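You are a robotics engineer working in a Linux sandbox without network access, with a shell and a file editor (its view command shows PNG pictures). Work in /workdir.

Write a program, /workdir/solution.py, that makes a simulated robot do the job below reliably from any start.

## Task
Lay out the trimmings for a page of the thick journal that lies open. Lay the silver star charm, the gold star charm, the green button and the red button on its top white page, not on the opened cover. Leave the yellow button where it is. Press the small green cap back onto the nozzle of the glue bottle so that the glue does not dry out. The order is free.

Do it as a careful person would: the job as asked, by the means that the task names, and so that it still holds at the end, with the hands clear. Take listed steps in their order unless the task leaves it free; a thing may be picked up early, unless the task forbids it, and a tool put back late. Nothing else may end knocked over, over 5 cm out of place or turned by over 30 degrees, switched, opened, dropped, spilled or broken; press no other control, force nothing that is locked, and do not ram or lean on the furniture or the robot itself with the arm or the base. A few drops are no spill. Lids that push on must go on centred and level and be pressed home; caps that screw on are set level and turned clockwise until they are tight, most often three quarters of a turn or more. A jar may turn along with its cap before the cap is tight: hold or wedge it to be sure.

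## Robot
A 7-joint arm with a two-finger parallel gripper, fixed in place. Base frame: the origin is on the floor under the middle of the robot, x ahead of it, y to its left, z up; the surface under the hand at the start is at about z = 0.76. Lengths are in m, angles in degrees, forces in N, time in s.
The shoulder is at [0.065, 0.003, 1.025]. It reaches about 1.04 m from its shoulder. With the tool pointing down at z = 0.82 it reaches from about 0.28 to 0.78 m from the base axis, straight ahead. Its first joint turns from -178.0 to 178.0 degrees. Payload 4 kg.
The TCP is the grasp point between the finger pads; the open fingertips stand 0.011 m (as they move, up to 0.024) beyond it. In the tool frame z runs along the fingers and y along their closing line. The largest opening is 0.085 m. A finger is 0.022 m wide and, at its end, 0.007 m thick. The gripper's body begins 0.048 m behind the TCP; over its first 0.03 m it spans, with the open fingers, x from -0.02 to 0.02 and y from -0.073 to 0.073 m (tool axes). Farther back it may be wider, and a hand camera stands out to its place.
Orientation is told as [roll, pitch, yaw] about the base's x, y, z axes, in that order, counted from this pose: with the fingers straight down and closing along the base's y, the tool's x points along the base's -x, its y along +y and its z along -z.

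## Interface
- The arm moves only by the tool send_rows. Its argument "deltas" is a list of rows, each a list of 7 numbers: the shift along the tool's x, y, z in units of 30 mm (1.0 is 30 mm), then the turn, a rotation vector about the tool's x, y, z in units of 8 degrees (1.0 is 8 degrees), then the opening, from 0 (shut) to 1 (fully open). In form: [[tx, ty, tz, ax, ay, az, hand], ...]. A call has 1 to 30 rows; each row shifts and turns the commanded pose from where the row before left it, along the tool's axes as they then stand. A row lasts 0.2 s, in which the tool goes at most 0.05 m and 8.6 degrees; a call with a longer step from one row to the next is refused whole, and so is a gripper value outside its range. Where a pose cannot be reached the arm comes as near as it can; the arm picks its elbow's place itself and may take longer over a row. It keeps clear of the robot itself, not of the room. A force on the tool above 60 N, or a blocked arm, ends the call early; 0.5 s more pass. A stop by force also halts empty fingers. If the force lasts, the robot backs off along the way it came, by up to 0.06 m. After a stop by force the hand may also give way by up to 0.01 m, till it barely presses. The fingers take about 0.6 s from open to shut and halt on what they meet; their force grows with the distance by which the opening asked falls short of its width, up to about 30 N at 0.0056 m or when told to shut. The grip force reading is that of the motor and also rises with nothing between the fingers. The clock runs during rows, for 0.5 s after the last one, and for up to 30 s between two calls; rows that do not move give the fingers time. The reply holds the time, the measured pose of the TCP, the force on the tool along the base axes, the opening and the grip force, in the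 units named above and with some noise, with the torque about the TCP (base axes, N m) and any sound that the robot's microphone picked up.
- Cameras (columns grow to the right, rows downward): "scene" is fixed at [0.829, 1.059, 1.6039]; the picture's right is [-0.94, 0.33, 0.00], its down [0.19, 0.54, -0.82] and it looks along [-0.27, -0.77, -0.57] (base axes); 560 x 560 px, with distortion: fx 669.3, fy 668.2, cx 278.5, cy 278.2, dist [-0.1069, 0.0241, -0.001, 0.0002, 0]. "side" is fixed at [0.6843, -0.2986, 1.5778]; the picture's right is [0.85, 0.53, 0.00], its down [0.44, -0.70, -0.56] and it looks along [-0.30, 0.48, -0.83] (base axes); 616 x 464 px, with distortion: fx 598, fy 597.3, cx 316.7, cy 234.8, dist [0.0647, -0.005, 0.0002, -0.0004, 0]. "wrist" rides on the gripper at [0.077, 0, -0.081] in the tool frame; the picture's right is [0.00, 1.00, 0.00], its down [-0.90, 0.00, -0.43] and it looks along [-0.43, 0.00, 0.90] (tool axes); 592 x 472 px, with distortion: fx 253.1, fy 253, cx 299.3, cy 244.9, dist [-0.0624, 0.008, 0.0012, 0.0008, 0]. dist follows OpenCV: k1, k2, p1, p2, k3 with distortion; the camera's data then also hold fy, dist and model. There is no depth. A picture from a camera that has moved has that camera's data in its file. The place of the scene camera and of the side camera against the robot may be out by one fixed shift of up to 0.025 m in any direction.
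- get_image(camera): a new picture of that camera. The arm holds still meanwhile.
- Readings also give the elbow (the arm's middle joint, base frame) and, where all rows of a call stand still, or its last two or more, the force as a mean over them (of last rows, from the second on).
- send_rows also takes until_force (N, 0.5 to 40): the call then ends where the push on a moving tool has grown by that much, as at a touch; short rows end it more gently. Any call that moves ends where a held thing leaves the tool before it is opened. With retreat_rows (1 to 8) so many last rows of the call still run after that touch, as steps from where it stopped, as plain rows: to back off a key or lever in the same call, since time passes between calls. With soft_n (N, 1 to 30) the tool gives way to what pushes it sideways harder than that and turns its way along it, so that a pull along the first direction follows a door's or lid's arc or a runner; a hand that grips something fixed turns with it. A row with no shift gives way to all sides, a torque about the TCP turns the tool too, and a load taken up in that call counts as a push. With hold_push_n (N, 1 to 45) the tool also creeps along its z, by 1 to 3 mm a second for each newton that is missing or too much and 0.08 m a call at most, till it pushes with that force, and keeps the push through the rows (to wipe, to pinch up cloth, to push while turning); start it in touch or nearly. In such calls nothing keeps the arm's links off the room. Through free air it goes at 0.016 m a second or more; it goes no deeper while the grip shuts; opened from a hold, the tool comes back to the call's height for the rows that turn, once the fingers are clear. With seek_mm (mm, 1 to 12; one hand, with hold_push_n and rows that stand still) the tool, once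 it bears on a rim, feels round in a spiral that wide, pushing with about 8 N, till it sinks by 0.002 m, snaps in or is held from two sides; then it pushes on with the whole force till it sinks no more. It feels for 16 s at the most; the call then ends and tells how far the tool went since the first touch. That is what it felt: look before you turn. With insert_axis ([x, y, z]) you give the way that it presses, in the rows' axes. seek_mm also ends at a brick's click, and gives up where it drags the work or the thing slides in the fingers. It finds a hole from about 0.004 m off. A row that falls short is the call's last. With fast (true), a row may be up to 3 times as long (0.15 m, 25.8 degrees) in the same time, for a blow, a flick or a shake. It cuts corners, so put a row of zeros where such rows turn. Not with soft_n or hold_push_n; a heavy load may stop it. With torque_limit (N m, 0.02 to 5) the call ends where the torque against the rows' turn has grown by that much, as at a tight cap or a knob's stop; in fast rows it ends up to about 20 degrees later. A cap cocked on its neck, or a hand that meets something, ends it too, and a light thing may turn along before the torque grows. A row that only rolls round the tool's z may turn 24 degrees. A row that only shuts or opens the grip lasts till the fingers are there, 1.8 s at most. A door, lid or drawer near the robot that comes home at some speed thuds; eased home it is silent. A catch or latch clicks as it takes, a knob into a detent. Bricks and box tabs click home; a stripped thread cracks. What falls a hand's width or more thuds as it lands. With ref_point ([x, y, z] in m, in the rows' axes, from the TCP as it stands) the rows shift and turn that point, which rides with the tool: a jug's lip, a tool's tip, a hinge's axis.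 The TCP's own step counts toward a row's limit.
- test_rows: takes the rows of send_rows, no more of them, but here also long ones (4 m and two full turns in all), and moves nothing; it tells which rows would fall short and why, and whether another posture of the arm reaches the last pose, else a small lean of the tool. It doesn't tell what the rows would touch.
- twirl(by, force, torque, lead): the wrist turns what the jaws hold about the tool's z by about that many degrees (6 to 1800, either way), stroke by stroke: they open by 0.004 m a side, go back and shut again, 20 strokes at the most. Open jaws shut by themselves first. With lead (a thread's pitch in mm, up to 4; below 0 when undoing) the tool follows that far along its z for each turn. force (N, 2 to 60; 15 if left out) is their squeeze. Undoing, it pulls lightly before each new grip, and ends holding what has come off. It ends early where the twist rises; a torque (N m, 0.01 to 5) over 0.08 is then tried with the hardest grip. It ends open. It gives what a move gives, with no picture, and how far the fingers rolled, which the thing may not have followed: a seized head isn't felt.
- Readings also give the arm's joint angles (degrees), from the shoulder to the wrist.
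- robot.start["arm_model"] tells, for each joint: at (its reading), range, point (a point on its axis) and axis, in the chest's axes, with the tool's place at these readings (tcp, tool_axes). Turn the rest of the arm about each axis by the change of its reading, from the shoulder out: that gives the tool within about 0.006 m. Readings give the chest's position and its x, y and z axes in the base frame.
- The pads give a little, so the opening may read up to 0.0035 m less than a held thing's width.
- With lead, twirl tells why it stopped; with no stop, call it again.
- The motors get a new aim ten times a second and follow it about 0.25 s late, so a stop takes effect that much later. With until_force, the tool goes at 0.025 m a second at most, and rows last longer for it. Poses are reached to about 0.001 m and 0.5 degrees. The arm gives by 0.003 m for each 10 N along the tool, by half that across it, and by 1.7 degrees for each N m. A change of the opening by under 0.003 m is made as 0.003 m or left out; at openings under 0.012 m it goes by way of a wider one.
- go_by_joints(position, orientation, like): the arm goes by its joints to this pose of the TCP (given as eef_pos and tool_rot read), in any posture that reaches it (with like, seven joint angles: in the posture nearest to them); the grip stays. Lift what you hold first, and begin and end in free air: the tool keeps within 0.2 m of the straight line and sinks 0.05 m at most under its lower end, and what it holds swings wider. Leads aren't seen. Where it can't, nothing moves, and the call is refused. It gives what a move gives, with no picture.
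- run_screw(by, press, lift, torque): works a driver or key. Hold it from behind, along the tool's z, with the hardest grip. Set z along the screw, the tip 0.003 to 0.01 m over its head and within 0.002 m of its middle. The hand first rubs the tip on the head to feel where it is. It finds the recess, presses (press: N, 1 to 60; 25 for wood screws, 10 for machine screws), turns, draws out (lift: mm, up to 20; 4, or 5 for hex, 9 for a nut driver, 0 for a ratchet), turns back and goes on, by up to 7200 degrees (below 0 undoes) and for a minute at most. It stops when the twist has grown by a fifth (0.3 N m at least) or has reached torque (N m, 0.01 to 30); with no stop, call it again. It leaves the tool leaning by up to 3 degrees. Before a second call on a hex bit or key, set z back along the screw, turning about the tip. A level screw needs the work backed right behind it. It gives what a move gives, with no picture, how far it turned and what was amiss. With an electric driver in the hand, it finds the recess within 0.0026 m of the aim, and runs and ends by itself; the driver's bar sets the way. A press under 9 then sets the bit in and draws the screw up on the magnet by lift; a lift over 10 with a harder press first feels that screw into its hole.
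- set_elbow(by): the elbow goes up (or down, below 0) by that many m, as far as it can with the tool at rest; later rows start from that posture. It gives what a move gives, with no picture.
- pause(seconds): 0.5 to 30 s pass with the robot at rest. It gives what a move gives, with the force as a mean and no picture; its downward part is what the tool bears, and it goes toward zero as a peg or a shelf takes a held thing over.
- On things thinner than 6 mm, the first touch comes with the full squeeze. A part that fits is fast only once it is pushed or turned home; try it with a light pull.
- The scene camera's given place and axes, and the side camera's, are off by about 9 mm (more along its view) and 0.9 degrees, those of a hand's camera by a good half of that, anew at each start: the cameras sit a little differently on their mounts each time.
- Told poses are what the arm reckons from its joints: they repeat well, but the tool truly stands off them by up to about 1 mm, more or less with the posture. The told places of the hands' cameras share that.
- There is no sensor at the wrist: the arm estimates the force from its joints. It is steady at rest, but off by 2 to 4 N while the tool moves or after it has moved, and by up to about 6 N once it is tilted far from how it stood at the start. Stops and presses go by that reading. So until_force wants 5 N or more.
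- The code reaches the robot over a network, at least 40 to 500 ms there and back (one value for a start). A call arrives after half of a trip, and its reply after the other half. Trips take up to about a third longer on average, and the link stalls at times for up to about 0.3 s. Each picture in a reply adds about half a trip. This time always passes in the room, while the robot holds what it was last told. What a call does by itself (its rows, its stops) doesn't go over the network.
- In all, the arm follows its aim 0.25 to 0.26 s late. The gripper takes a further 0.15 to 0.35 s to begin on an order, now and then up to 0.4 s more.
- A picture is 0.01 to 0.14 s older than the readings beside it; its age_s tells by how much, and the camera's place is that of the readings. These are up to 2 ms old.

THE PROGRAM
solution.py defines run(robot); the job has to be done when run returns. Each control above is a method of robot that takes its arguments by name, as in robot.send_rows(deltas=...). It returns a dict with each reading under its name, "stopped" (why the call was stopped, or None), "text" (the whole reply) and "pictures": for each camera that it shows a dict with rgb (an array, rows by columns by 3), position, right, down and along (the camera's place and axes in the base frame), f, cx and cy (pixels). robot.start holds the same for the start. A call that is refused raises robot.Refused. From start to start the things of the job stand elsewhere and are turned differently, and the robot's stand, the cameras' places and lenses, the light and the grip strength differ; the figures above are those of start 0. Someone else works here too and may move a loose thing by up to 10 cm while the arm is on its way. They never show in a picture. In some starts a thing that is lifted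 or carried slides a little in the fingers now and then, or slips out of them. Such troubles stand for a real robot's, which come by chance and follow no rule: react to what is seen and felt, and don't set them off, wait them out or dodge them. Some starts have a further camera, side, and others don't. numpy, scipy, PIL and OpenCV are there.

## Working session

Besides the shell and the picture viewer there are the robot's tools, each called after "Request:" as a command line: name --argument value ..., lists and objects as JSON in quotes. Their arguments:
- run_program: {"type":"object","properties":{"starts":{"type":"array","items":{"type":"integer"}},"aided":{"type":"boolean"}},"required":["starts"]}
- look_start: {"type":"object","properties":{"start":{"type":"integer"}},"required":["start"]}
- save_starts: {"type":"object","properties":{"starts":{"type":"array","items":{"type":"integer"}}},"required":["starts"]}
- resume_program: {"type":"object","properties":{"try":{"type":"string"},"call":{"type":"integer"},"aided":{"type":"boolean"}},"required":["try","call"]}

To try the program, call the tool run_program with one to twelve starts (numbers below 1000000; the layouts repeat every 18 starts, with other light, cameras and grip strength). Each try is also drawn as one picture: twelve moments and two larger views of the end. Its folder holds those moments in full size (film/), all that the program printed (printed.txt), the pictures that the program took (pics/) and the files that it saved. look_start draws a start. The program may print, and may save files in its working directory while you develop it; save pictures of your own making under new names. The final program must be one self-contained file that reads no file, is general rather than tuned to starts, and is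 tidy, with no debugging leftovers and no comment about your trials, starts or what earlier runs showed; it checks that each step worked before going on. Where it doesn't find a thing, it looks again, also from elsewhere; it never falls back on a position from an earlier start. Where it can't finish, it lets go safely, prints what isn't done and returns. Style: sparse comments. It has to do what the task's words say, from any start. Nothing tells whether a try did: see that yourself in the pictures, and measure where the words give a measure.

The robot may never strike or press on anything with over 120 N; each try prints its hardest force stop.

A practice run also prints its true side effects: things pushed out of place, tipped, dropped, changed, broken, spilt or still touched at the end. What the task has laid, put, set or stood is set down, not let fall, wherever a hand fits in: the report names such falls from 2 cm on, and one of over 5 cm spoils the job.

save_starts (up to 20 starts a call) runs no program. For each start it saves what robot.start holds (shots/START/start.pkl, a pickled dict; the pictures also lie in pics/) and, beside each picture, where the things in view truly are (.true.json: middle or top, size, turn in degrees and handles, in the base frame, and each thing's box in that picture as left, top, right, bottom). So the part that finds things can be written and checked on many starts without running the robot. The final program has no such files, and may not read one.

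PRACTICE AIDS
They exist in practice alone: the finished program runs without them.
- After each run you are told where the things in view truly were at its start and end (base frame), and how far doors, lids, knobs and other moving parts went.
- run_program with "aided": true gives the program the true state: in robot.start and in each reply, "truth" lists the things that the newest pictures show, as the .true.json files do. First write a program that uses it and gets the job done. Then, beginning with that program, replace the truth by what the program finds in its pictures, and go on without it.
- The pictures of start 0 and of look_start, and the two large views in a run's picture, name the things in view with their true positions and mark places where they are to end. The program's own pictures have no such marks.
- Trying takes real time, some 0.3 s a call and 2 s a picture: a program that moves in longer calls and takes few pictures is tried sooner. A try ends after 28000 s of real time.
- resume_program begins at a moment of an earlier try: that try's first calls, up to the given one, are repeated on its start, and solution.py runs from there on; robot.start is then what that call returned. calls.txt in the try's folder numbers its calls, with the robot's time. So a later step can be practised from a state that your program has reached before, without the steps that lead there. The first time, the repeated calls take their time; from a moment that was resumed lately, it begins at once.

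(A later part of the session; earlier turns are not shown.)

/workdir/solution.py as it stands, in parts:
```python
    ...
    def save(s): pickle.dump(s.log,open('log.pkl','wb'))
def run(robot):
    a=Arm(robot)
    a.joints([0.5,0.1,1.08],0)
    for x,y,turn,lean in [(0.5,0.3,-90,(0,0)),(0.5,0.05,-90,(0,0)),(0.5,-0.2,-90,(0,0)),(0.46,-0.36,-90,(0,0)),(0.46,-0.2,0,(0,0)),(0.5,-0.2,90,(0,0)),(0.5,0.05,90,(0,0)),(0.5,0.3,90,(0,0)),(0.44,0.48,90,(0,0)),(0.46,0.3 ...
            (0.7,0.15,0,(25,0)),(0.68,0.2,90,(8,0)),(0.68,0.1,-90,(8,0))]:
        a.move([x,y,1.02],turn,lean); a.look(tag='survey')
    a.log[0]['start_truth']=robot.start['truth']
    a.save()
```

Request:
run_program --starts '[18,19,20,21,22,23,24,25,26]' --aided true

```text
start 18: the program ran to its end; ended at 46 s after 27 calls; force stops 0; side effects: none; picture: runs/005_start18/film.png
truly, at the start (base frame, m): star charm middle [0.402, 0.028, 0.761], turned 16.0 degrees; journal's first page top [0.729, 0.163, 0.822], turned 162.0 degrees; button middle [0.469, -0.004, 0.762], turned 71.0 degrees; button middle [0.32, 0.214, 0.762], turned -123.0 degrees; star charm middle [0.329, 0.18, 0.761], turned 136.0 degrees; glue bottle middle [0.504, 0.405, 0.845], turned -77.0 degrees; glue cap middle [0.42, 0.211, 0.771], turned -90.0 degrees; eraser middle [0.57, 0.45, 0.766], turned -70.0 degrees; button middle [0.485, 0.061, 0.762], turned -90.0 degrees
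truly, at the end (base frame, m): star charm middle [0.402, 0.028, 0.761], turned 16.0 degrees; journal's first page top [0.729, 0.163, 0.822], turned 162.0 degrees; button middle [0.469, -0.004, 0.762], turned 71.0 degrees; button middle [0.32, 0.214, 0.762], turned -123.0 degrees; star charm middle [0.329, 0.18, 0.761], turned 136.0 degrees; glue bottle middle [0.504, 0.405, 0.845], turned -77.0 degrees; first journal insert middle [0.736, 0.162, 0.817], turned to -0.0 degrees (shut 0.0, open 180.0); second journal insert middle [0.734, 0.16, 0.806], turned to -0.0 degrees (shut 0.0, open 175.0); third journal insert middle [0.731, 0.161, 0.794], turned to -0.0 degrees (shut 0.0, open 160.0); journal middle [0.735, 0.167, 0.78], turned 147.0 degrees; journal cover middle [0.847, 0.123, 0.815], turned to 185.8 degrees (shut 0.0, open 190.0); jellyfish chipboard shape middle [0.705, -0.058, 0.775], turned -90.0 degrees; seahorse chipboard shape middle [0.61, -0.051, 0.775], turned -90.0 degrees; lighthouse chipboard shape middle [0.612, -0.08, 0.775], turned -90.0 degrees; striped paper square middle [0.772, -0.081, 0.777], its own corners [[0.746, -0.068, 0.777], [0.76, -0.107, 0.777], [0.798, -0.094, 0.777], [0.785, -0.055, 0.777]], 100% lying open; octopus paper square middle [0.774, -0.08, 0.776], its own corners [[0.76, -0.055, 0.776], [0.749, -0.094, 0.776], [0.788, -0.106, 0.776], [0.8, -0.066, 0.776]], 100% lying open
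truly, parts that move: first journal insert turns from 0 (shut) to 180 (open) degrees: -0 at the start, -0 to -0 on the way, -0 at the end; second journal insert turns from 0 (shut) to 175 (open) degrees: -0 at the start, -0 to -0 on the way, -0 at the end; third journal insert turns from 0 (shut) to 160 (open) degrees: -0 at the start, -0 to -0 on the way, -0 at the end; journal cover turns from 0 (shut) to 190 (open) degrees: 185.8 at the start, 185.8 to 185.8 on the way, 185.8 at the end; trinket box lid turns from 0 (shut) to 110 (open) degrees: -0 at the start, -0 to -0 on the way, -0 at the end
joints [0.5004 0.1001 1.0796] [12.7, 19.3, 0.3, 76.7, -0.4, 84.1, -12.3] 8.0 None
move [0.5  0.3  1.02] -90 err [-0.4 -0.3 -1.7] [42.5, 32.3, 15.0, 68.1, -7.8, 81.0, -118.3] t 11.0 None
move [0.5  0.05 1.02] -90 err [ 0.5  0.5 -0.3] [20.1, 19.9, 19.5, 87.9, -7.0, 73.2, -89.9] t 13.6 None
move [ 0.5  -0.2   1.02] -90 err [-0.4 -0.6 -0.1] [-9.1, 25.9, 24.8, 79.6, -10.9, 76.9, -55.8] t 15.6 None
move [ 0.46 -0.36  1.02] -90 err [ 0.6  0.1 -0.1] [-28.5, 33.9, 25.8, 66.7, -14.3, 82.5, -37.5] t 17.1 None
move [ 0.46 -0.2   1.02] 0 err [ 0.5 -0.6  0. ] [-23.2, 20.1, 4.7, 86.6, -1.3, 73.0, 27.6] t 21.1 None
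move [ 0.5  -0.2   1.02] 90 err [ 0.1 -0.9  0.1] [-33.7, 26.2, -14.3, 78.3, 6.4, 76.5, 109.8] t 24.1 None
move [0.5  0.05 1.02] 90 err [0.9 1.7 0.3] [-7.3, 21.4, -19.9, 86.2, 7.5, 73.9, 76.4] t 26.0 None
move [0.5  0.3  1.02] 90 err [ 0.2 -0.7 -0.4] [22.6, 33.7, -21.8, 67.2, 12.2, 81.2, 46.9] t 27.9 None
move [0.44 0.48 1.02] 90 err [-0.4 -0.3  1.4] [44.6, 46.3, -20.3, 43.2, 14.7, 92.2, 31.8] t 29.6 None
move [0.46 0.3  1.02] 0 err [ 0.7 -0.7 -0.6] [50.9, 15.9, 4.5, 98.3, 21.4, 50.2, -58.2] t 33.4 None
move [0.7  0.15 1.02] 0 err [-1.   2.   1.3] [18.2, 32.4, 2.8, 72.1, 7.0, 51.6, -19.5] t 36.3 None
move [0.68 0.2  1.02] 90 err [-0.4 -0.3 -0.5] [12.4, 45.7, -18.4, 45.0, 16.4, 83.3, 65.0] t 39.9 None
move [0.68 0.1  1.02] -90 err [ 0.  -1.3  0.3] [17.2, 40.4, 17.6, 53.9, -10.8, 79.1, -93.4] t 46.2 None

start 19: the program ran to its end; ended at 49 s after 27 calls; force stops 0; side effects: none; picture: runs/005_start19/film.png
truly, at the start (base frame, m): star charm middle [0.464, 0.412, 0.761], turned -24.0 degrees; journal's first page top [0.769, 0.149, 0.84], turned 14.0 degrees; button middle [0.457, -0.024, 0.762], turned -141.0 degrees; button middle [0.629, 0.273, 0.762], turned 90.0 degrees; star charm middle [0.408, 0.149, 0.761], turned 11.0 degrees; glue bottle middle [0.535, 0.268, 0.845], turned -75.0 degrees; button middle [0.585, 0.048, 0.762], turned -90.0 degrees; sailing boat chipboard shape middle [0.698, -0.117, 0.775], turned -90.0 degrees; kelp chipboard shape middle [0.7, -0.161, 0.775], turned -90.0 degrees; lighthouse chipboard shape middle [0.712, -0.08, 0.775], turned -90.0 degrees
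truly, at the end (base frame, m): star charm middle [0.464, 0.412, 0.761], turned -24.0 degrees; journal's first page top [0.769, 0.149, 0.84], turned 14.0 degrees; button middle [0.457, -0.024, 0.762], turned -141.0 degrees; button middle [0.629, 0.273, 0.762], turned 90.0 degrees; star charm middle [0.408, 0.149, 0.761], turned 11.0 degrees; glue bottle middle [0.535, 0.268, 0.845], turned -75.0 degrees; first journal insert middle [0.764, 0.148, 0.833], turned to 15.7 degrees (shut 0.0, open 180.0); journal cover middle [0.656, 0.124, 0.795], turned to 190.0 degrees (shut 0.0, open 190.0); second journal insert middle [0.768, 0.151, 0.806], turned to -0.0 degrees (shut 0.0, open 175.0); third journal insert middle [0.771, 0.152, 0.794], turned to -0.0 degrees (shut 0.0, open 160.0); journal middle [0.771, 0.145, 0.78], turned -1.0 degrees; button middle [0.585, 0.048, 0.762], turned -90.0 degrees; seahorse chipboard shape middle [0.71, -0.051, 0.775], turned -90.0 degrees; lighthouse chipboard shape middle [0.712, -0.08, 0.775], turned -90.0 degrees; glue cap middle [0.52, 0.198, 0.771], turned -90.0 degrees; jellyfish chipboard shape middle [0.805, -0.058, 0.775], turned -90.0 degrees
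truly, parts that move: journal cover turns from 0 (shut) to 190 (open) degrees: 190 at the start, 190 to 190 on the way, 190 at the end; first journal insert turns from 0 (shut) to 180 (open) degrees: 15.7 at the start, 15.7 to 15.7 on the way, 15.7 at the end; second journal insert turns from 0 (shut) to 175 (open) degrees: -0 at the start, -0 to -0 on the way, -0 at the end; third journal insert turns from 0 (shut) to 160 (open) degrees: -0 at the start, -0 to -0 on the way, -0 at the end
joints [0.5004 0.0999 1.0804] [11.6, 19.3, -1.8, 76.6, 0.8, 84.2, -13.4] 7.8 None
move [0.5  0.3  1.02] -90 err [-0.6  0.6  0. ] [41.3, 32.0, 13.0, 68.0, -7.0, 80.7, -119.1] t 10.9 None
move [0.5  0.05 1.02] -90 err [0.5 0.5 0.7] [18.6, 19.9, 17.5, 87.5, -6.3, 73.5, -90.1] t 13.7 None
move [ 0.5  -0.2   1.02] -90 err [-0.5 -0.7  0.3] [-10.2, 25.8, 23.2, 79.4, -10.4, 77.0, -56.4] t 15.8 None
move [ 0.46 -0.36  1.02] -90 err [-0.6 -0.2  0.9] [-28.9, 33.4, 24.6, 67.0, -13.1, 82.0, -38.4] t 17.6 None
move [ 0.46 -0.2   1.02] 0 err [ 0.3 -0.1 -0.7] [-24.5, 20.2, 3.2, 86.6, -1.1, 73.1, 27.9] t 21.7 None
move [ 0.5  -0.2   1.02] 90 err [ 0.  -0.2  0.8] [-34.4, 26.0, -15.5, 78.6, 6.9, 76.2, 108.8] t 25.0 None
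move [0.5  0.05 1.02] 90 err [ 0.1  0.  -1.2] [-8.1, 21.3, -21.1, 86.8, 8.1, 73.3, 75.9] t 27.1 None
move [0.5  0.3  1.02] 90 err [-0.3  1.1  1.5] [22.2, 34.2, -22.8, 66.2, 12.5, 82.2, 46.7] t 29.3 None
move [0.44 0.48 1.02] 90 err [ 1.1 -0.8  1.2] [44.3, 46.6, -21.0, 42.9, 15.2, 92.3, 31.4] t 31.1 None
move [0.46 0.3  1.02] 0 err [ 0.   0.2 -0.8] [50.6, 15.7, 3.7, 98.9, 22.3, 49.6, -59.2] t 35.3 None
move [0.7  0.15 1.02] 0 err [-0.5  0.2  0.4] [17.6, 32.4, 2.1, 72.1, 7.2, 51.6, -19.4] t 38.4 None
move [0.68 0.2  1.02] 90 err [ 0.8 -0.9 -0.1] [12.2, 46.3, -18.8, 43.7, 16.6, 84.4, 64.9] t 43.0 None
move [0.68 0.1  1.02] -90 err [ 0.1 -0.3  0.4] [17.4, 40.3, 17.3, 54.0, -10.2, 78.9, -93.7] t 48.7 None

start 20: the program ran to its end; ended at 53 s after 27 calls; force stops 0; side effects: none; picture: runs/005_start20/film.png
truly, at the start (base frame, m): star charm middle [0.482, -0.186, 0.761], turned 9.0 degrees; journal's first page top [0.715, 0.171, 0.822], turned -142.0 degrees; button middle [0.474, -0.112, 0.762], turned -71.0 degrees; button middle [0.386, -0.248, 0.762], turned -161.0 degrees; star charm middle [0.294, 0.028, 0.761], turned 99.0 degrees; glue bottle middle [0.366, 0.039, 0.845], turned -74.0 degrees; glue cap middle [0.42, -0.105, 0.771], turned -90.0 degrees; seahorse chipboard shape middle [0.61, -0.001, 0.775], turned -90.0 degrees
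truly, at the end (base frame, m): star charm middle [0.482, -0.186, 0.761], turned 9.0 degrees; journal's first page top [0.715, 0.171, 0.822], turned -142.0 degrees; button middle [0.474, -0.112, 0.762], turned -71.0 degrees; button middle [0.386, -0.248, 0.762], turned -161.0 degrees; star charm middle [0.294, 0.028, 0.761], turned 99.0 degrees; glue bottle middle [0.366, 0.039, 0.845], turned -74.0 degrees; first journal insert middle [0.72, 0.176, 0.817], turned to -0.0 degrees (shut 0.0, open 180.0); second journal insert middle [0.72, 0.174, 0.806], turned to -0.0 degrees (shut 0.0, open 175.0); third journal insert middle [0.718, 0.171, 0.794], turned to -0.0 degrees (shut 0.0, open 160.0); journal middle [0.715, 0.178, 0.78], turned -157.0 degrees; jellyfish chipboard shape middle [0.705, -0.008, 0.775], turned -90.0 degrees; seahorse chipboard shape middle [0.61, -0.001, 0.775], turned -90.0 degrees; journal cover middle [0.814, 0.246, 0.815], turned to 186.0 degrees (shut 0.0, open 190.0); lighthouse chipboard shape middle [0.612, -0.03, 0.775], turned -90.0 degrees; striped paper square middle [0.772, -0.031, 0.777], its own corners [[0.746, -0.018, 0.777], [0.76, -0.057, 0.777], [0.798, -0.044, 0.777], [0.785, -0.005, 0.777]], 100% lying open; octopus paper square middle [0.774, -0.03, 0.776], its own corners [[0.76, -0.005, 0.776], [0.749, -0.044, 0.776], [0.788, -0.056, 0.776], [0.8, -0.016, 0.776]], 100% lying open
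truly, parts that move: first journal insert turns from 0 (shut) to 180 (open) degrees: -0 at the start, -0 to -0 on the way, -0 at the end; second journal insert turns from 0 (shut) to 175 (open) degrees: -0 at the start, -0 to -0 on the way, -0 at the end; third journal insert turns from 0 (shut) to 160 (open) degrees: -0 at the start, -0 to -0 on the way, -0 at the end; journal cover turns from 0 (shut) to 190 (open) degrees: 186 at the start, 186 to 186 on the way, 186 at the end; trinket box lid turns from 0 (shut) to 110 (open) degrees: -0 at the start, -0 to -0 on the way, -0 at the end
joints [0.5002 0.1    1.0797] [12.7, 19.2, 0.2, 76.9, -0.2, 83.9, -12.4] 8.6 None
move [0.5  0.3  1.02] -90 err [-0.4 -0.4 -1.3] [42.4, 32.4, 15.0, 67.8, -7.8, 81.3, -118.6] t 11.8 None
move [0.5  0.05 1.02] -90 err [ 0.6 -0.6 -0.5] [19.6, 20.1, 19.3, 87.6, -7.2, 73.6, -89.4] t 14.3 None
move [ 0.5  -0.2   1.02] -90 err [ 1.4  1.8 -0.1] [-8.9, 25.8, 24.6, 79.8, -10.9, 76.6, -56.1] t 17.4 None
move [ 0.46 -0.36  1.02] -90 err [ 0.  -0.9  0.5] [-28.6, 34.0, 25.8, 66.4, -14.1, 82.8, -37.5] t 19.4 None
move [ 0.46 -0.2   1.02] 0 err [ 0.5 -0.7 -0.9] [-23.5, 20.2, 4.5, 86.6, -1.5, 73.0, 28.0] t 23.7 None
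move [ 0.5  -0.2   1.02] 90 err [ 0.4 -0.3  0.5] [-33.7, 26.0, -14.3, 78.4, 6.4, 76.4, 109.6] t 27.1 None
move [0.5  0.05 1.02] 90 err [ 0.4  0.8 -0.1] [-7.4, 21.3, -20.0, 86.4, 7.5, 73.7, 76.4] t 29.6 None
move [0.5  0.3  1.02] 90 err [-0.5 -0.2  0.6] [22.7, 33.8, -21.9, 66.9, 12.2, 81.6, 46.8] t 31.9 None
move [0.44 0.48 1.02] 90 err [-0.2 -1.   0.7] [44.4, 46.1, -20.4, 43.7, 14.7, 91.7, 31.8] t 34.0 None
move [0.46 0.3  1.02] 0 err [-0.2  0.1  0. ] [50.9, 15.8, 4.3, 98.3, 21.4, 50.2, -58.5] t 38.3 None
move [0.7  0.15 1.02] 0 err [-0.7  1.3  2.4] [18.1, 32.4, 2.7, 71.8, 7.1, 51.9, -19.2] t 41.5 None
move [0.68 0.2  1.02] 90 err [ 0.5 -0.1 -0.8] [12.5, 46.0, -18.2, 44.4, 16.3, 83.7, 64.5] t 45.5 None
move [0.68 0.1  1.02] -90 err [ 0.6 -0.4 -0.9] [17.2, 40.4, 17.4, 54.2, -10.6, 78.7, -93.1] t 52.1 None

start 21: the program ran to its end; ended at 46 s after 27 calls; force stops 0; side effects: none; picture: runs/005_start21/film.png
truly, at the start (base frame, m): star charm middle [0.458, -0.118, 0.761], turned -75.0 degrees; journal's first page top [0.746, 0.143, 0.834], turned 106.0 degrees; button middle [0.372, -0.253, 0.762], turned -134.0 degrees; button middle [0.392, -0.37, 0.762], turned -21.0 degrees; star charm middle [0.35, -0.155, 0.761], turned 45.0 degrees; glue bottle middle [0.428, 0.2, 0.845], turned 29.0 degrees; button middle [0.485, -0.231, 0.762], turned -90.0 degrees; glue cap middle [0.42, -0.081, 0.771], turned -90.0 degrees; kelp sticker middle [0.593, -0.304, 0.774], its own corners [[0.579, -0.275, 0.774], [0.579, -0.332, 0.774], [0.607, -0.332, 0.774], [0.607, -0.275, 0.774]], 100% lying open; starfish sticker middle [0.621, -0.242, 0.774], its own corners [[0.601, -0.216, 0.774], [0.601, -0.268, 0.774], [0.651, -0.268, 0.774],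 [0.651, -0.216, 0.774]], 100% lying open
truly, at the end (base frame, m): star charm middle [0.458, -0.118, 0.761], turned -75.0 degrees; journal's first page top [0.746, 0.143, 0.834], turned 106.0 degrees; button middle [0.372, -0.253, 0.762], turned -134.0 degrees; button middle [0.392, -0.37, 0.762], turned -21.0 degrees; star charm middle [0.35, -0.155, 0.761], turned 45.0 degrees; glue bottle middle [0.428, 0.2, 0.845], turned 29.0 degrees; first journal insert middle [0.748, 0.137, 0.828], turned to 10.7 degrees (shut 0.0, open 180.0); second journal insert middle [0.745, 0.14, 0.806], turned to -0.0 degrees (shut 0.0, open 175.0); third journal insert middle [0.744, 0.143, 0.794], turned to -0.0 degrees (shut 0.0, open 160.0); journal cover middle [0.777, 0.028, 0.8], turned to 190.0 degrees (shut 0.0, open 190.0); journal middle [0.751, 0.143, 0.78], turned 91.0 degrees; jellyfish chipboard shape middle [0.705, -0.058, 0.775], turned -90.0 degrees; seahorse chipboard shape middle [0.61, -0.051, 0.775], turned -90.0 degrees; lighthouse chipboard shape middle [0.612, -0.08, 0.775], turned -90.0 degrees; striped paper square middle [0.772, -0.081, 0.777], its own corners [[0.746, -0.068, 0.777], [0.76, -0.107, 0.777], [0.798, -0.094, 0.777], [0.785, -0.055, 0.777]], 100% lying open; octopus paper square middle [0.774, -0.08, 0.776], its own corners [[0.76, -0.055, 0.776], [0.749, -0.094, 0.776], [0.788, -0.106, 0.776], [0.8, -0.066, 0.776]], 100% lying open
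truly, parts that move: first journal insert turns from 0 (shut) to 180 (open) degrees: 10.7 at the start, 10.7 to 10.7 on the way, 10.7 at the end; second journal insert turns from 0 (shut) to 175 (open) degrees: -0 at the start, -0 to -0 on the way, -0 at the end; third journal insert turns from 0 (shut) to 160 (open) degrees: -0 at the start, -0 to -0 on the way, -0 at the end; journal cover turns from 0 (shut) to 190 (open) degrees: 190 at the start, 190 to 190 on the way, 190 at the end; trinket box lid turns from 0 (shut) to 110 (open) degrees: -0 at the start, -0 to -0 on the way, -0 at the end
joints [0.4999 0.1003 1.0796] [11.5, 19.3, -1.9, 76.7, 0.8, 84.0, -13.3] 6.8 None
move [0.5  0.3  1.02] -90 err [-0.1  0.6 -0.1] [41.2, 32.1, 13.0, 67.9, -7.2, 80.9, -119.2] t 9.8 None
move [0.5  0.05 1.02] -90 err [1.9 0.  0.6] [18.8, 20.0, 17.7, 87.3, -6.1, 73.6, -90.2] t 12.4 None
move [ 0.5  -0.2   1.02] -90 err [-0.3 -1.  -0.4] [-10.2, 25.8, 23.2, 79.6, -10.4, 76.8, -56.4] t 14.2 None
move [ 0.46 -0.36  1.02] -90 err [0.1 0.8 0.2] [-29.2, 33.5, 24.5, 67.0, -13.6, 82.2, -38.0] t 15.7 None
move [ 0.46 -0.2   1.02] 0 err [ 0.5 -0.6 -1. ] [-24.2, 20.2, 3.4, 86.6, -0.9, 73.0, 27.6] t 19.5 None
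move [ 0.5  -0.2   1.02] 90 err [0.  0.2 0.4] [-34.2, 26.0, -15.4, 78.6, 6.9, 76.3, 108.7] t 22.6 None
move [0.5  0.05 1.02] 90 err [-0.6 -1.3  0.5] [-8.5, 21.2, -21.0, 86.7, 7.8, 73.6, 76.6] t 25.2 None
move [0.5  0.3  1.02] 90 err [0.5 0.9 0.2] [22.3, 34.0, -22.7, 66.7, 12.6, 81.6, 46.7] t 27.1 None
move [0.44 0.48 1.02] 90 err [ 0.2 -0.9  0.9] [44.3, 46.6, -20.9, 42.9, 15.1, 92.4, 31.5] t 29.0 None
move [0.46 0.3  1.02] 0 err [ 0.9  1.3 -1. ] [50.8, 15.9, 3.9, 98.5, 22.3, 49.8, -59.4] t 33.6 None
move [0.7  0.15 1.02] 0 err [-0.3  0.9  0.3] [17.6, 32.6, 2.0, 71.8, 7.3, 51.9, -19.3] t 36.4 None
move [0.68 0.2  1.02] 90 err [ 0.  -0.6 -0.7] [12.1, 46.0, -18.9, 44.4, 16.6, 83.8, 64.7] t 40.2 None
move [0.68 0.1  1.02] -90 err [-0.6  0.1 -0.2] [17.2, 40.4, 17.1, 54.0, -10.3, 79.0, -93.6] t 45.6 None

start 22: the program ran to its end; ended at 57 s after 27 calls; force stops 0; side effects: none; picture: runs/005_start22/film.png
truly, at the start (base frame, m): star charm middle [0.354, 0.165, 0.761], turned 37.0 degrees; journal's first page top [0.715, 0.124, 0.835], turned -74.0 degrees; button middle [0.519, 0.105, 0.762], turned -31.0 degrees; button middle [0.439, 0.008, 0.762], turned -95.0 degrees; star charm middle [0.4, 0.305, 0.761], turned -91.0 degrees; glue bottle middle [0.365, 0.466, 0.845], turned 13.0 degrees
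truly, at the end (base frame, m): star charm middle [0.354, 0.165, 0.761], turned 37.0 degrees; journal's first page top [0.715, 0.124, 0.835], turned -74.0 degrees; button middle [0.519, 0.105, 0.762], turned -31.0 degrees; button middle [0.439, 0.008, 0.762], turned -95.0 degrees; star charm middle [0.4, 0.305, 0.761], turned -91.0 degrees; glue bottle middle [0.365, 0.466, 0.845], turned 13.0 degrees; first journal insert middle [0.714, 0.129, 0.829], turned to 11.5 degrees (shut 0.0, open 180.0); second journal insert middle [0.716, 0.127, 0.806], turned to -0.0 degrees (shut 0.0, open 175.0); third journal insert middle [0.718, 0.124, 0.794], turned to -0.0 degrees (shut 0.0, open 160.0); journal middle [0.711, 0.124, 0.78], turned -90.0 degrees; journal cover middle [0.687, 0.239, 0.799], turned to 190.0 degrees (shut 0.0, open 190.0); jellyfish chipboard shape middle [0.705, -0.008, 0.775], turned -90.0 degrees; seahorse chipboard shape middle [0.61, -0.001, 0.775], turned -90.0 degrees; lighthouse chipboard shape middle [0.612, -0.03, 0.775], turned -90.0 degrees; striped paper square middle [0.772, -0.031, 0.777], its own corners [[0.746, -0.018, 0.777], [0.76, -0.057, 0.777], [0.798, -0.044, 0.777], [0.785, -0.005, 0.777]], 100% lying open; octopus paper square middle [0.774, -0.03, 0.776], its own corners [[0.76, -0.005, 0.776], [0.749, -0.044, 0.776], [0.788, -0.055, 0.776], [0.8, -0.016, 0.776]], 100% lying open
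truly, parts that move: first journal insert turns from 0 (shut) to 180 (open) degrees: 11.5 at the start, 11.5 to 11.5 on the way, 11.5 at the end; second journal insert turns from 0 (shut) to 175 (open) degrees: -0 at the start, -0 to -0 on the way, -0 at the end; third journal insert turns from 0 (shut) to 160 (open) degrees: -0 at the start, -0 to -0 on the way, -0 at the end; journal cover turns from 0 (shut) to 190 (open) degrees: 190 at the start, 190 to 190 on the way, 190 at the end; trinket box lid turns from 0 (shut) to 110 (open) degrees: -0 at the start, -0 to -0 on the way, -0 at the end
joints [0.4998 0.1001 1.0799] [14.1, 19.2, 2.4, 76.8, -1.0, 84.1, -11.7] 7.7 None
move [0.5  0.3  1.02] -90 err [ 0.1 -0.4 -1.3] [42.7, 32.3, 15.2, 67.9, -7.6, 81.0, -118.6] t 11.0 None
move [0.5  0.05 1.02] -90 err [ 1.5  0.8 -1.2] [19.8, 20.3, 19.4, 87.5, -7.2, 73.6, -89.3] t 14.3 None
move [ 0.5  -0.2   1.02] -90 err [-0.6 -1.4 -0.3] [-9.4, 25.8, 24.7, 79.8, -11.3, 76.7, -55.4] t 16.9 None
move [ 0.46 -0.36  1.02] -90 err [-0.7  0.9  0.3] [-28.1, 33.5, 26.0, 67.3, -13.9, 82.0, -37.7] t 19.3 None
move [ 0.46 -0.2   1.02] 0 err [0.9 0.8 0.3] [-23.4, 20.3, 4.6, 86.3, -1.7, 73.5, 27.9] t 23.0 None
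move [ 0.5  -0.2   1.02] 90 err [-0.9  0.   1.2] [-33.6, 25.7, -14.2, 78.8, 6.4, 76.1, 109.2] t 27.7 None
move [0.5  0.05 1.02] 90 err [-0.1 -1.3 -0.4] [-7.9, 21.2, -20.0, 86.7, 7.2, 73.4, 77.0] t 31.0 None
move [0.5  0.3  1.02] 90 err [-0.8  0.7 -1.3] [22.9, 34.0, -21.9, 67.0, 12.5, 81.4, 47.0] t 33.6 None
move [0.44 0.48 1.02] 90 err [-0.5 -0.6  1.9] [44.7, 46.6, -20.2, 42.6, 14.6, 92.7, 31.7] t 36.2 None
move [0.46 0.3  1.02] 0 err [ 0.8  1.4 -0.8] [51.0, 16.0, 4.4, 98.1, 21.4, 50.2, -58.3] t 41.6 None
move [0.7  0.15 1.02] 0 err [-1.   0.5  1.5] [18.0, 32.2, 2.7, 72.5, 7.0, 51.2, -19.4] t 45.1 None
move [0.68 0.2  1.02] 90 err [-0.4  0.2 -0.9] [12.4, 45.9, -18.4, 44.6, 16.4, 83.6, 64.5] t 49.5 None
move [0.68 0.1  1.02] -90 err [ 1.1 -1.  -0.6] [16.8, 40.9, 17.2, 53.1, -10.8, 79.7, -92.9] t 56.4 None

start 23: the program ran to its end; ended at 47 s after 27 calls; force stops 0; side effects: none; picture: runs/005_start23/film.png
truly, at the start (base frame, m): star charm middle [0.431, 0.108, 0.761], turned -100.0 degrees; journal's first page top [0.704, 0.222, 0.838], turned -27.0 degrees; button middle [0.474, 0.432, 0.762], turned -4.0 degrees; button middle [0.501, 0.026, 0.762], turned 18.0 degrees; star charm middle [0.369, 0.478, 0.761], turned 20.0 degrees; glue bottle middle [0.53, 0.447, 0.845], turned 134.0 degrees
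truly, at the end (base frame, m): star charm middle [0.431, 0.108, 0.761], turned -100.0 degrees; journal's first page top [0.704, 0.222, 0.838], turned -27.0 degrees; button middle [0.474, 0.432, 0.762], turned -4.0 degrees; button middle [0.501, 0.026, 0.762], turned 18.0 degrees; star charm middle [0.369, 0.478, 0.761], turned 20.0 degrees; glue bottle middle [0.53, 0.447, 0.845], turned 134.0 degrees; first journal insert middle [0.699, 0.224, 0.832], turned to 14.1 degrees (shut 0.0, open 180.0); second journal insert middle [0.704, 0.224, 0.806], turned to -0.0 degrees (shut 0.0, open 175.0); third journal insert middle [0.707, 0.223, 0.794], turned to -0.0 degrees (shut 0.0, open 160.0); seahorse chipboard shape middle [0.66, -0.001, 0.775], turned -90.0 degrees; journal middle [0.702, 0.218, 0.78], turned -43.0 degrees; lighthouse chipboard shape middle [0.662, -0.03, 0.775], turned -90.0 degrees; jellyfish chipboard shape middle [0.755, -0.008, 0.775], turned -90.0 degrees; button middle [0.535, 0.097, 0.762], turned -90.0 degrees; journal cover middle [0.602, 0.279, 0.796], turned to 190.0 degrees (shut 0.0, open 190.0); sailing boat chipboard shape middle [0.648, -0.067, 0.775], turned -90.0 degrees
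truly, parts that move: first journal insert turns from 0 (shut) to 180 (open) degrees: 14.1 at the start, 14.1 to 14.1 on the way, 14.1 at the end; journal cover turns from 0 (shut) to 190 (open) degrees: 190 at the start, 190 to 190 on the way, 190 at the end; second journal insert turns from 0 (shut) to 175 (open) degrees: -0 at the start, -0 to -0 on the way, -0 at the end; third journal insert turns from 0 (shut) to 160 (open) degrees: -0 at the start, -0 to -0 on the way, -0 at the end
joints [0.5005 0.0998 1.0795] [14.1, 19.2, 2.4, 76.8, -0.9, 84.1, -11.8] 6.5 None
move [0.5  0.3  1.02] -90 err [-0.8  0.3 -0.5] [42.5, 32.0, 14.8, 68.2, -7.6, 80.7, -118.9] t 9.6 None
move [0.5  0.05 1.02] -90 err [ 1.6  0.3 -0.5] [20.0, 20.1, 19.2, 87.6, -6.6, 73.3, -89.6] t 12.4 None
move [ 0.5  -0.2   1.02] -90 err [-1.2  0.  -0.3] [-9.2, 25.9, 24.5, 79.7, -10.8, 77.0, -56.2] t 14.4 None
move [ 0.46 -0.36  1.02] -90 err [0.3 0.1 0.3] [-28.7, 33.8, 25.6, 66.7, -14.2, 82.6, -37.6] t 16.0 None
move [ 0.46 -0.2   1.02] 0 err [ 0.  -0.9  0.4] [-23.5, 19.9, 4.5, 86.8, -1.4, 72.9, 27.7] t 19.9 None
move [ 0.5  -0.2   1.02] 90 err [-0.7  0.2 -0.9] [-33.6, 26.1, -14.5, 78.5, 6.7, 76.4, 109.4] t 23.2 None
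move [0.5  0.05 1.02] 90 err [ 0.1 -0.5  1.3] [-7.9, 21.0, -20.2, 86.6, 7.5, 73.5, 76.8] t 25.1 None
move [0.5  0.3  1.02] 90 err [0.2 0.8 0.8] [22.4, 34.0, -22.1, 66.7, 12.1, 81.6, 47.1] t 27.3 None
move [0.44 0.48 1.02] 90 err [ 0.7 -0.4  0. ] [44.6, 46.4, -20.3, 43.3, 14.8, 91.9, 31.6] t 29.2 None
move [0.46 0.3  1.02] 0 err [ 0.1 -0.6 -0.1] [51.1, 15.8, 4.4, 98.4, 21.8, 50.2, -58.8] t 33.2 None
move [0.7  0.15 1.02] 0 err [0.3 2.1 0.9] [18.0, 32.6, 2.7, 71.7, 6.9, 51.8, -19.2] t 36.2 None
move [0.68 0.2  1.02] 90 err [ 0.2  0.1 -1. ] [12.7, 46.5, -18.2, 43.5, 16.4, 84.6, 64.9] t 40.0 None
move [0.68 0.1  1.02] -90 err [ 0.3 -0.6 -1.3] [17.2, 40.3, 17.6, 54.4, -11.0, 78.5, -93.0] t 46.4 None

start 24: the program ran to its end; ended at 55 s after 27 calls; force stops 0; side effects: none; picture: runs/005_start24/film.png
truly, at the start (base frame, m): star charm middle [0.303, 0.282, 0.761], turned -94.0 degrees; journal's first page top [0.716, 0.074, 0.835], turned -74.0 degrees; button middle [0.315, -0.036, 0.762], turned -138.0 degrees; button middle [0.513, 0.001, 0.762], turned 91.0 degrees; star charm middle [0.349, 0.008, 0.761], turned -143.0 degrees; glue bottle middle [0.432, 0.341, 0.845], turned -79.0 degrees; button middle [0.485, -0.042, 0.762], turned -90.0 degrees; sailing boat chipboard shape middle [0.598, -0.117, 0.775], turned -90.0 degrees; kelp chipboard shape middle [0.6, -0.161, 0.775], turned -90.0 degrees; lighthouse chipboard shape middle [0.612, -0.08, 0.775], turned -90.0 degrees; seahorse chipboard shape middle [0.61, -0.051, 0.775], turned -90.0 degrees; starfish sticker middle [0.621, -0.242, 0.774], its own corners [[0.601, -0.216, 0.774], [0.601, -0.268, 0.774], [0.651, -0.268, 0.774], [0.651, -0.216, 0.774]], 100% lying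 open; kelp sticker middle [0.593, -0.304, 0.774], its own corners [[0.579, -0.275, 0.774], [0.579, -0.332, 0.774], [0.607, -0.332, 0.774], [0.607, -0.275, 0.774]], 100% lying open; fair winds sticker middle [0.626, -0.304, 0.774], its own corners [[0.614, -0.275, 0.774], [0.614, -0.332, 0.774], [0.638, -0.332, 0.774], [0.638, -0.275, 0.774]], 100% lying open; glue cap middle [0.42, 0.108, 0.771], turned -90.0 degrees; chipboard backing board middle [0.717, -0.102, 0.773], turned -90.0 degrees
truly, at the end (base frame, m): star charm middle [0.303, 0.282, 0.761], turned -94.0 degrees; journal's first page top [0.716, 0.074, 0.835], turned -74.0 degrees; button middle [0.315, -0.036, 0.762], turned -138.0 degrees; button middle [0.513, 0.001, 0.762], turned 91.0 degrees; star charm middle [0.349, 0.008, 0.761], turned -143.0 degrees; glue bottle middle [0.432, 0.341, 0.845], turned -79.0 degrees; first journal insert middle [0.714, 0.079, 0.829], turned to 11.5 degrees (shut 0.0, open 180.0); second journal insert middle [0.716, 0.076, 0.806], turned to -0.0 degrees (shut 0.0, open 175.0); third journal insert middle [0.718, 0.074, 0.794], turned to -0.0 degrees (shut 0.0, open 160.0); journal cover middle [0.687, 0.189, 0.799], turned to 190.0 degrees (shut 0.0, open 190.0); journal middle [0.711, 0.073, 0.78], turned -90.0 degrees; jellyfish chipboard shape middle [0.705, -0.058, 0.775], turned -90.0 degrees; seahorse chipboard shape middle [0.61, -0.051, 0.775], turned -90.0 degrees; lighthouse chipboard shape middle [0.612, -0.08, 0.775], turned -90.0 degrees; striped paper square middle [0.772, -0.081, 0.777], its own corners [[0.746, -0.068, 0.777], [0.76, -0.107, 0.777], [0.798, -0.094, 0.777], [0.785, -0.055, 0.777]], 100% lying open; octopus paper square middle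 [0.774, -0.08, 0.776], its own corners [[0.76, -0.055, 0.776], [0.749, -0.094, 0.776], [0.788, -0.106, 0.776], [0.8, -0.066, 0.776]], 100% lying open
truly, parts that move: first journal insert turns from 0 (shut) to 180 (open) degrees: 11.5 at the start, 11.5 to 11.5 on the way, 11.5 at the end; journal cover turns from 0 (shut) to 190 (open) degrees: 190 at the start, 190 to 190 on the way, 190 at the end; second journal insert turns from 0 (shut) to 175 (open) degrees: -0 at the start, -0 to -0 on the way, -0 at the end; third journal insert turns from 0 (shut) to 160 (open) degrees: -0 at the start, -0 to -0 on the way, -0 at the end; trinket box lid turns from 0 (shut) to 110 (open) degrees: -0 at the start, -0 to -0 on the way, -0 at the end
joints [0.5001 0.1001 1.0794] [11.6, 19.5, -1.5, 76.5, 0.6, 84.3, -13.1] 8.0 None
move [0.5  0.3  1.02] -90 err [0.2 0.6 1.7] [41.5, 31.8, 13.3, 68.1, -7.0, 80.5, -119.2] t 11.3 None
move [0.5  0.05 1.02] -90 err [ 1.3 -0.2  0.2] [19.0, 20.1, 17.9, 87.3, -6.2, 73.6, -90.3] t 14.6 None
move [ 0.5  -0.2   1.02] -90 err [-0.1  0.  -0.9] [-9.9, 25.8, 23.3, 79.6, -10.3, 76.8, -56.4] t 17.3 None
move [ 0.46 -0.36  1.02] -90 err [-1.1 -0.1 -0.6] [-29.2, 33.7, 24.6, 66.9, -13.6, 82.3, -38.1] t 19.5 None
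move [ 0.46 -0.2   1.02] 0 err [ 0.2 -1.  -0.5] [-24.4, 20.2, 3.3, 86.5, -1.1, 73.1, 27.9] t 24.1 None
move [ 0.5  -0.2   1.02] 90 err [ 0.2  0.5 -0.2] [-34.2, 26.1, -15.5, 78.6, 7.2, 76.2, 108.8] t 27.9 None
move [0.5  0.05 1.02] 90 err [1.4 0.3 0. ] [-8.2, 21.6, -20.9, 86.2, 7.8, 73.8, 76.1] t 30.5 None
move [0.5  0.3  1.02] 90 err [ 0.6 -0.5  1.3] [22.0, 33.9, -22.7, 66.8, 12.4, 81.6, 47.0] t 33.0 None
move [0.44 0.48 1.02] 90 err [-0.6 -0.4 -0.3] [44.5, 46.4, -20.9, 43.4, 15.1, 92.0, 31.3] t 35.4 None
move [0.46 0.3  1.02] 0 err [ 0.2 -0.1  0. ] [50.6, 16.0, 3.8, 98.0, 21.6, 50.7, -58.7] t 39.9 None
move [0.7  0.15 1.02] 0 err [0.5 2.  1.6] [17.7, 32.4, 2.1, 72.0, 7.3, 51.4, -19.1] t 43.4 None
move [0.68 0.2  1.02] 90 err [-0.6 -0.2 -0.7] [12.7, 46.0, -18.4, 44.4, 16.9, 84.0, 64.1] t 47.8 None
move [0.68 0.1  1.02] -90 err [ 0.4  0.3 -0.8] [16.8, 40.8, 16.9, 53.3, -10.8, 79.6, -93.1] t 54.1 None

start 25: the program ran to its end; ended at 52 s after 27 calls; force stops 0; side effects: none; picture: runs/005_start25/film.png
truly, at the start (base frame, m): star charm middle [0.493, 0.176, 0.761], turned 148.0 degrees; journal's first page top [0.77, 0.183, 0.835], turned -60.0 degrees; button middle [0.352, -0.059, 0.762], turned -24.0 degrees; button middle [0.517, -0.238, 0.762], turned -148.0 degrees; star charm middle [0.536, -0.066, 0.761], turned -39.0 degrees; glue bottle middle [0.421, 0.184, 0.845], turned -35.0 degrees; glue cap middle [0.47, -0.046, 0.771], turned -90.0 degrees
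truly, at the end (base frame, m): star charm middle [0.493, 0.176, 0.761], turned 148.0 degrees; journal's first page top [0.77, 0.183, 0.835], turned -60.0 degrees; button middle [0.352, -0.059, 0.762], turned -24.0 degrees; button middle [0.517, -0.238, 0.762], turned -148.0 degrees; star charm middle [0.536, -0.066, 0.761], turned -39.0 degrees; glue bottle middle [0.421, 0.184, 0.845], turned -35.0 degrees; first journal insert middle [0.767, 0.188, 0.829], turned to 11.3 degrees (shut 0.0, open 180.0); second journal insert middle [0.77, 0.186, 0.806], turned to -0.0 degrees (shut 0.0, open 175.0); third journal insert middle [0.772, 0.184, 0.794], turned to -0.0 degrees (shut 0.0, open 160.0); seahorse chipboard shape middle [0.66, -0.001, 0.775], turned -90.0 degrees; journal middle [0.765, 0.182, 0.78], turned -76.0 degrees; lighthouse chipboard shape middle [0.662, -0.03, 0.775], turned -90.0 degrees; jellyfish chipboard shape middle [0.755, -0.008, 0.775], turned -90.0 degrees; journal cover middle [0.714, 0.288, 0.799], turned to 190.0 degrees (shut 0.0, open 190.0); sailing boat chipboard shape middle [0.648, -0.067, 0.775], turned -90.0 degrees; chipboard backing board middle [0.767, -0.052, 0.773], turned -90.0 degrees
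truly, parts that move: first journal insert turns from 0 (shut) to 180 (open) degrees: 11.3 at the start, 11.3 to 11.3 on the way, 11.3 at the end; second journal insert turns from 0 (shut) to 175 (open) degrees: -0 at the start, -0 to -0 on the way, -0 at the end; journal cover turns from 0 (shut) to 190 (open) degrees: 190 at the start, 190 to 190 on the way, 190 at the end; third journal insert turns from 0 (shut) to 160 (open) degrees: -0 at the start, -0 to -0 on the way, -0 at the end
joints [0.4997 0.0997 1.0795] [13.1, 19.3, 0.4, 76.7, 0.1, 84.1, -12.6] 8.6 None
move [0.5  0.3  1.02] -90 err [1.  0.4 0.9] [42.4, 32.0, 15.1, 68.1, -8.0, 80.7, -118.7] t 11.6 None
move [0.5  0.05 1.02] -90 err [ 0.9  1.2 -1.5] [19.7, 20.2, 19.3, 87.6, -7.4, 73.5, -89.2] t 14.5 None
move [ 0.5  -0.2   1.02] -90 err [-0.1 -0.9  1.8] [-9.1, 25.9, 24.7, 79.2, -10.8, 77.3, -55.8] t 16.6 None
move [ 0.46 -0.36  1.02] -90 err [-0.2  0.6 -0.7] [-28.4, 33.7, 25.8, 67.1, -14.1, 82.3, -37.9] t 18.4 None
move [ 0.46 -0.2   1.02] 0 err [0.9 0.5 0.1] [-23.3, 20.1, 4.5, 86.6, -1.4, 73.1, 27.9] t 21.7 None
move [ 0.5  -0.2   1.02] 90 err [-0.7 -1.7  0.9] [-33.8, 25.8, -14.2, 78.7, 6.3, 76.1, 109.3] t 25.8 None
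move [0.5  0.05 1.02] 90 err [-1.  -0.6  0.8] [-7.8, 21.0, -20.1, 86.8, 7.4, 73.5, 77.0] t 28.7 None
move [0.5  0.3  1.02] 90 err [-0.4  1.1  0.2] [22.7, 34.1, -22.0, 66.6, 12.2, 81.7, 47.1] t 30.9 None
move [0.44 0.48 1.02] 90 err [ 0.1 -0.2  0. ] [44.4, 46.4, -20.4, 43.3, 14.5, 91.9, 31.6] t 33.0 None
move [0.46 0.3  1.02] 0 err [1.3 0.2 0.6] [51.1, 16.0, 4.4, 97.9, 21.7, 50.7, -58.5] t 37.9 None
move [0.7  0.15 1.02] 0 err [-1.   1.2  1.9] [17.8, 32.2, 2.5, 72.4, 6.7, 51.2, -19.0] t 40.9 None
move [0.68 0.2  1.02] 90 err [-0.2  0.6 -1. ] [12.9, 46.0, -18.0, 44.4, 16.6, 83.9, 64.3] t 45.0 None
move [0.68 0.1  1.02] -90 err [ 1.5 -1.5 -1.4] [16.9, 40.8, 17.3, 53.5, -10.8, 79.2, -92.8] t 51.5 None

start 26: the program ran to its end; ended at 47 s after 27 calls; force stops 0; side effects: none; picture: runs/005_start26/film.png
truly, at the start (base frame, m): star charm middle [0.356, 0.018, 0.761], turned -156.0 degrees; journal's first page top [0.667, 0.243, 0.833], turned 71.0 degrees; button middle [0.297, -0.058, 0.762], turned -116.0 degrees; button middle [0.484, 0.055, 0.762], turned -70.0 degrees; star charm middle [0.412, 0.165, 0.761], turned 86.0 degrees; glue bottle middle [0.35, 0.279, 0.845], turned -154.0 degrees; glue cap middle [0.42, -0.062, 0.771], turned -90.0 degrees; journal cover middle [0.626, 0.131, 0.801], turned to 190.0 degrees (shut 0.0, open 190.0)
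truly, at the end (base frame, m): star charm middle [0.356, 0.018, 0.761], turned -156.0 degrees; journal's first page top [0.667, 0.243, 0.833], turned 71.0 degrees; button middle [0.297, -0.058, 0.762], turned -116.0 degrees; button middle [0.484, 0.055, 0.762], turned -70.0 degrees; star charm middle [0.412, 0.165, 0.761], turned 86.0 degrees; glue bottle middle [0.35, 0.279, 0.845], turned -154.0 degrees; journal cover middle [0.626, 0.131, 0.801], turned to 190.0 degrees (shut 0.0, open 190.0); first journal insert middle [0.665, 0.237, 0.827], turned to 9.9 degrees (shut 0.0, open 180.0); jellyfish chipboard shape middle [0.705, 0.042, 0.775], turned -90.0 degrees; second journal insert middle [0.665, 0.241, 0.806], turned to -0.0 degrees (shut 0.0, open 175.0); seahorse chipboard shape middle [0.61, 0.049, 0.775], turned -90.0 degrees; lighthouse chipboard shape middle [0.612, 0.02, 0.775], turned -90.0 degrees; third journal insert middle [0.665, 0.244, 0.794], turned to -0.0 degrees (shut 0.0, open 160.0); chipboard backing board middle [0.717, -0.002, 0.773], turned -90.0 degrees; striped paper square middle [0.772, 0.019, 0.777], its own corners [[0.746, 0.032, 0.777], [0.76, -0.007, 0.777], [0.798, 0.006, 0.777], [0.785, 0.045, 0.777]], 100% lying open; octopus paper square middle [0.774, 0.02, 0.776], its own corners [[0.76, 0.045, 0.776], [0.749, 0.006, 0.776], [0.788, -0.006, 0.776], [0.8, 0.034, 0.776]], 100% lying open
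truly, parts that move: journal cover turns from 0 (shut) to 190 (open) degrees: 190 at the start, 190 to 190 on the way, 190 at the end; first journal insert turns from 0 (shut) to 180 (open) degrees: 9.9 at the start, 9.9 to 9.9 on the way, 9.9 at the end; second journal insert turns from 0 (shut) to 175 (open) degrees: -0 at the start, -0 to -0 on the way, -0 at the end; third journal insert turns from 0 (shut) to 160 (open) degrees: -0 at the start, -0 to -0 on the way, -0 at the end
joints [0.4998 0.1007 1.08  ] [13.3, 19.2, 0.6, 76.8, 0.1, 84.0, -12.7] 8.5 None
move [0.5  0.3  1.02] -90 err [ 0.5 -0.2  0.8] [42.3, 32.2, 15.3, 67.7, -8.3, 81.3, -118.3] t 11.5 None
move [0.5  0.05 1.02] -90 err [ 0.3 -0.4 -0.4] [19.9, 19.8, 19.6, 88.0, -7.2, 73.1, -89.3] t 13.5 None
move [ 0.5  -0.2   1.02] -90 err [ 1.6  1.2 -0.3] [-8.8, 26.2, 24.8, 79.1, -10.9, 77.3, -56.0] t 16.1 None
move [ 0.46 -0.36  1.02] -90 err [-0.4 -0.9  0.6] [-28.7, 33.7, 25.9, 66.8, -14.5, 82.4, -37.1] t 17.6 None
move [ 0.46 -0.2   1.02] 0 err [ 0.7 -0.3 -1.1] [-23.3, 20.2, 4.7, 86.6, -1.5, 73.0, 28.0] t 21.4 None
move [ 0.5  -0.2   1.02] 90 err [-0.3  0.1  0.4] [-33.4, 25.9, -14.1, 78.6, 6.4, 76.3, 109.1] t 24.5 None
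move [0.5  0.05 1.02] 90 err [ 0.3  1.6 -0.3] [-7.2, 21.3, -19.8, 86.5, 7.6, 73.6, 76.3] t 26.5 None
move [0.5  0.3  1.02] 90 err [ 0.  -0.5 -0.1] [22.7, 34.0, -21.8, 66.8, 12.1, 81.7, 47.0] t 28.4 None
move [0.44 0.48 1.02] 90 err [-0.6 -0.7  1.1] [44.7, 46.1, -20.2, 43.6, 14.8, 91.9, 31.7] t 30.1 None
move [0.46 0.3  1.02] 0 err [ 0.  -0.1 -1.1] [50.9, 15.8, 4.4, 98.5, 21.3, 49.9, -58.4] t 34.1 None
move [0.7  0.15 1.02] 0 err [-1.8  0.4  1.8] [18.1, 32.2, 2.8, 72.3, 7.0, 51.6, -19.6] t 36.9 None
move [0.68 0.2  1.02] 90 err [ 0.7 -0.4 -0.5] [12.3, 45.8, -18.4, 44.7, 16.3, 83.4, 64.8] t 41.3 None
move [0.68 0.1  1.02] -90 err [ 0.  -0.4  0.1] [17.2, 40.6, 17.4, 53.5, -10.6, 79.4, -93.4] t 46.8 None
```

```bash
cd /workdir; sed -i 's/^def run(robot):/def print(*a): pass\ndef run(robot):/' solution.py
```

```text
(no output)
```

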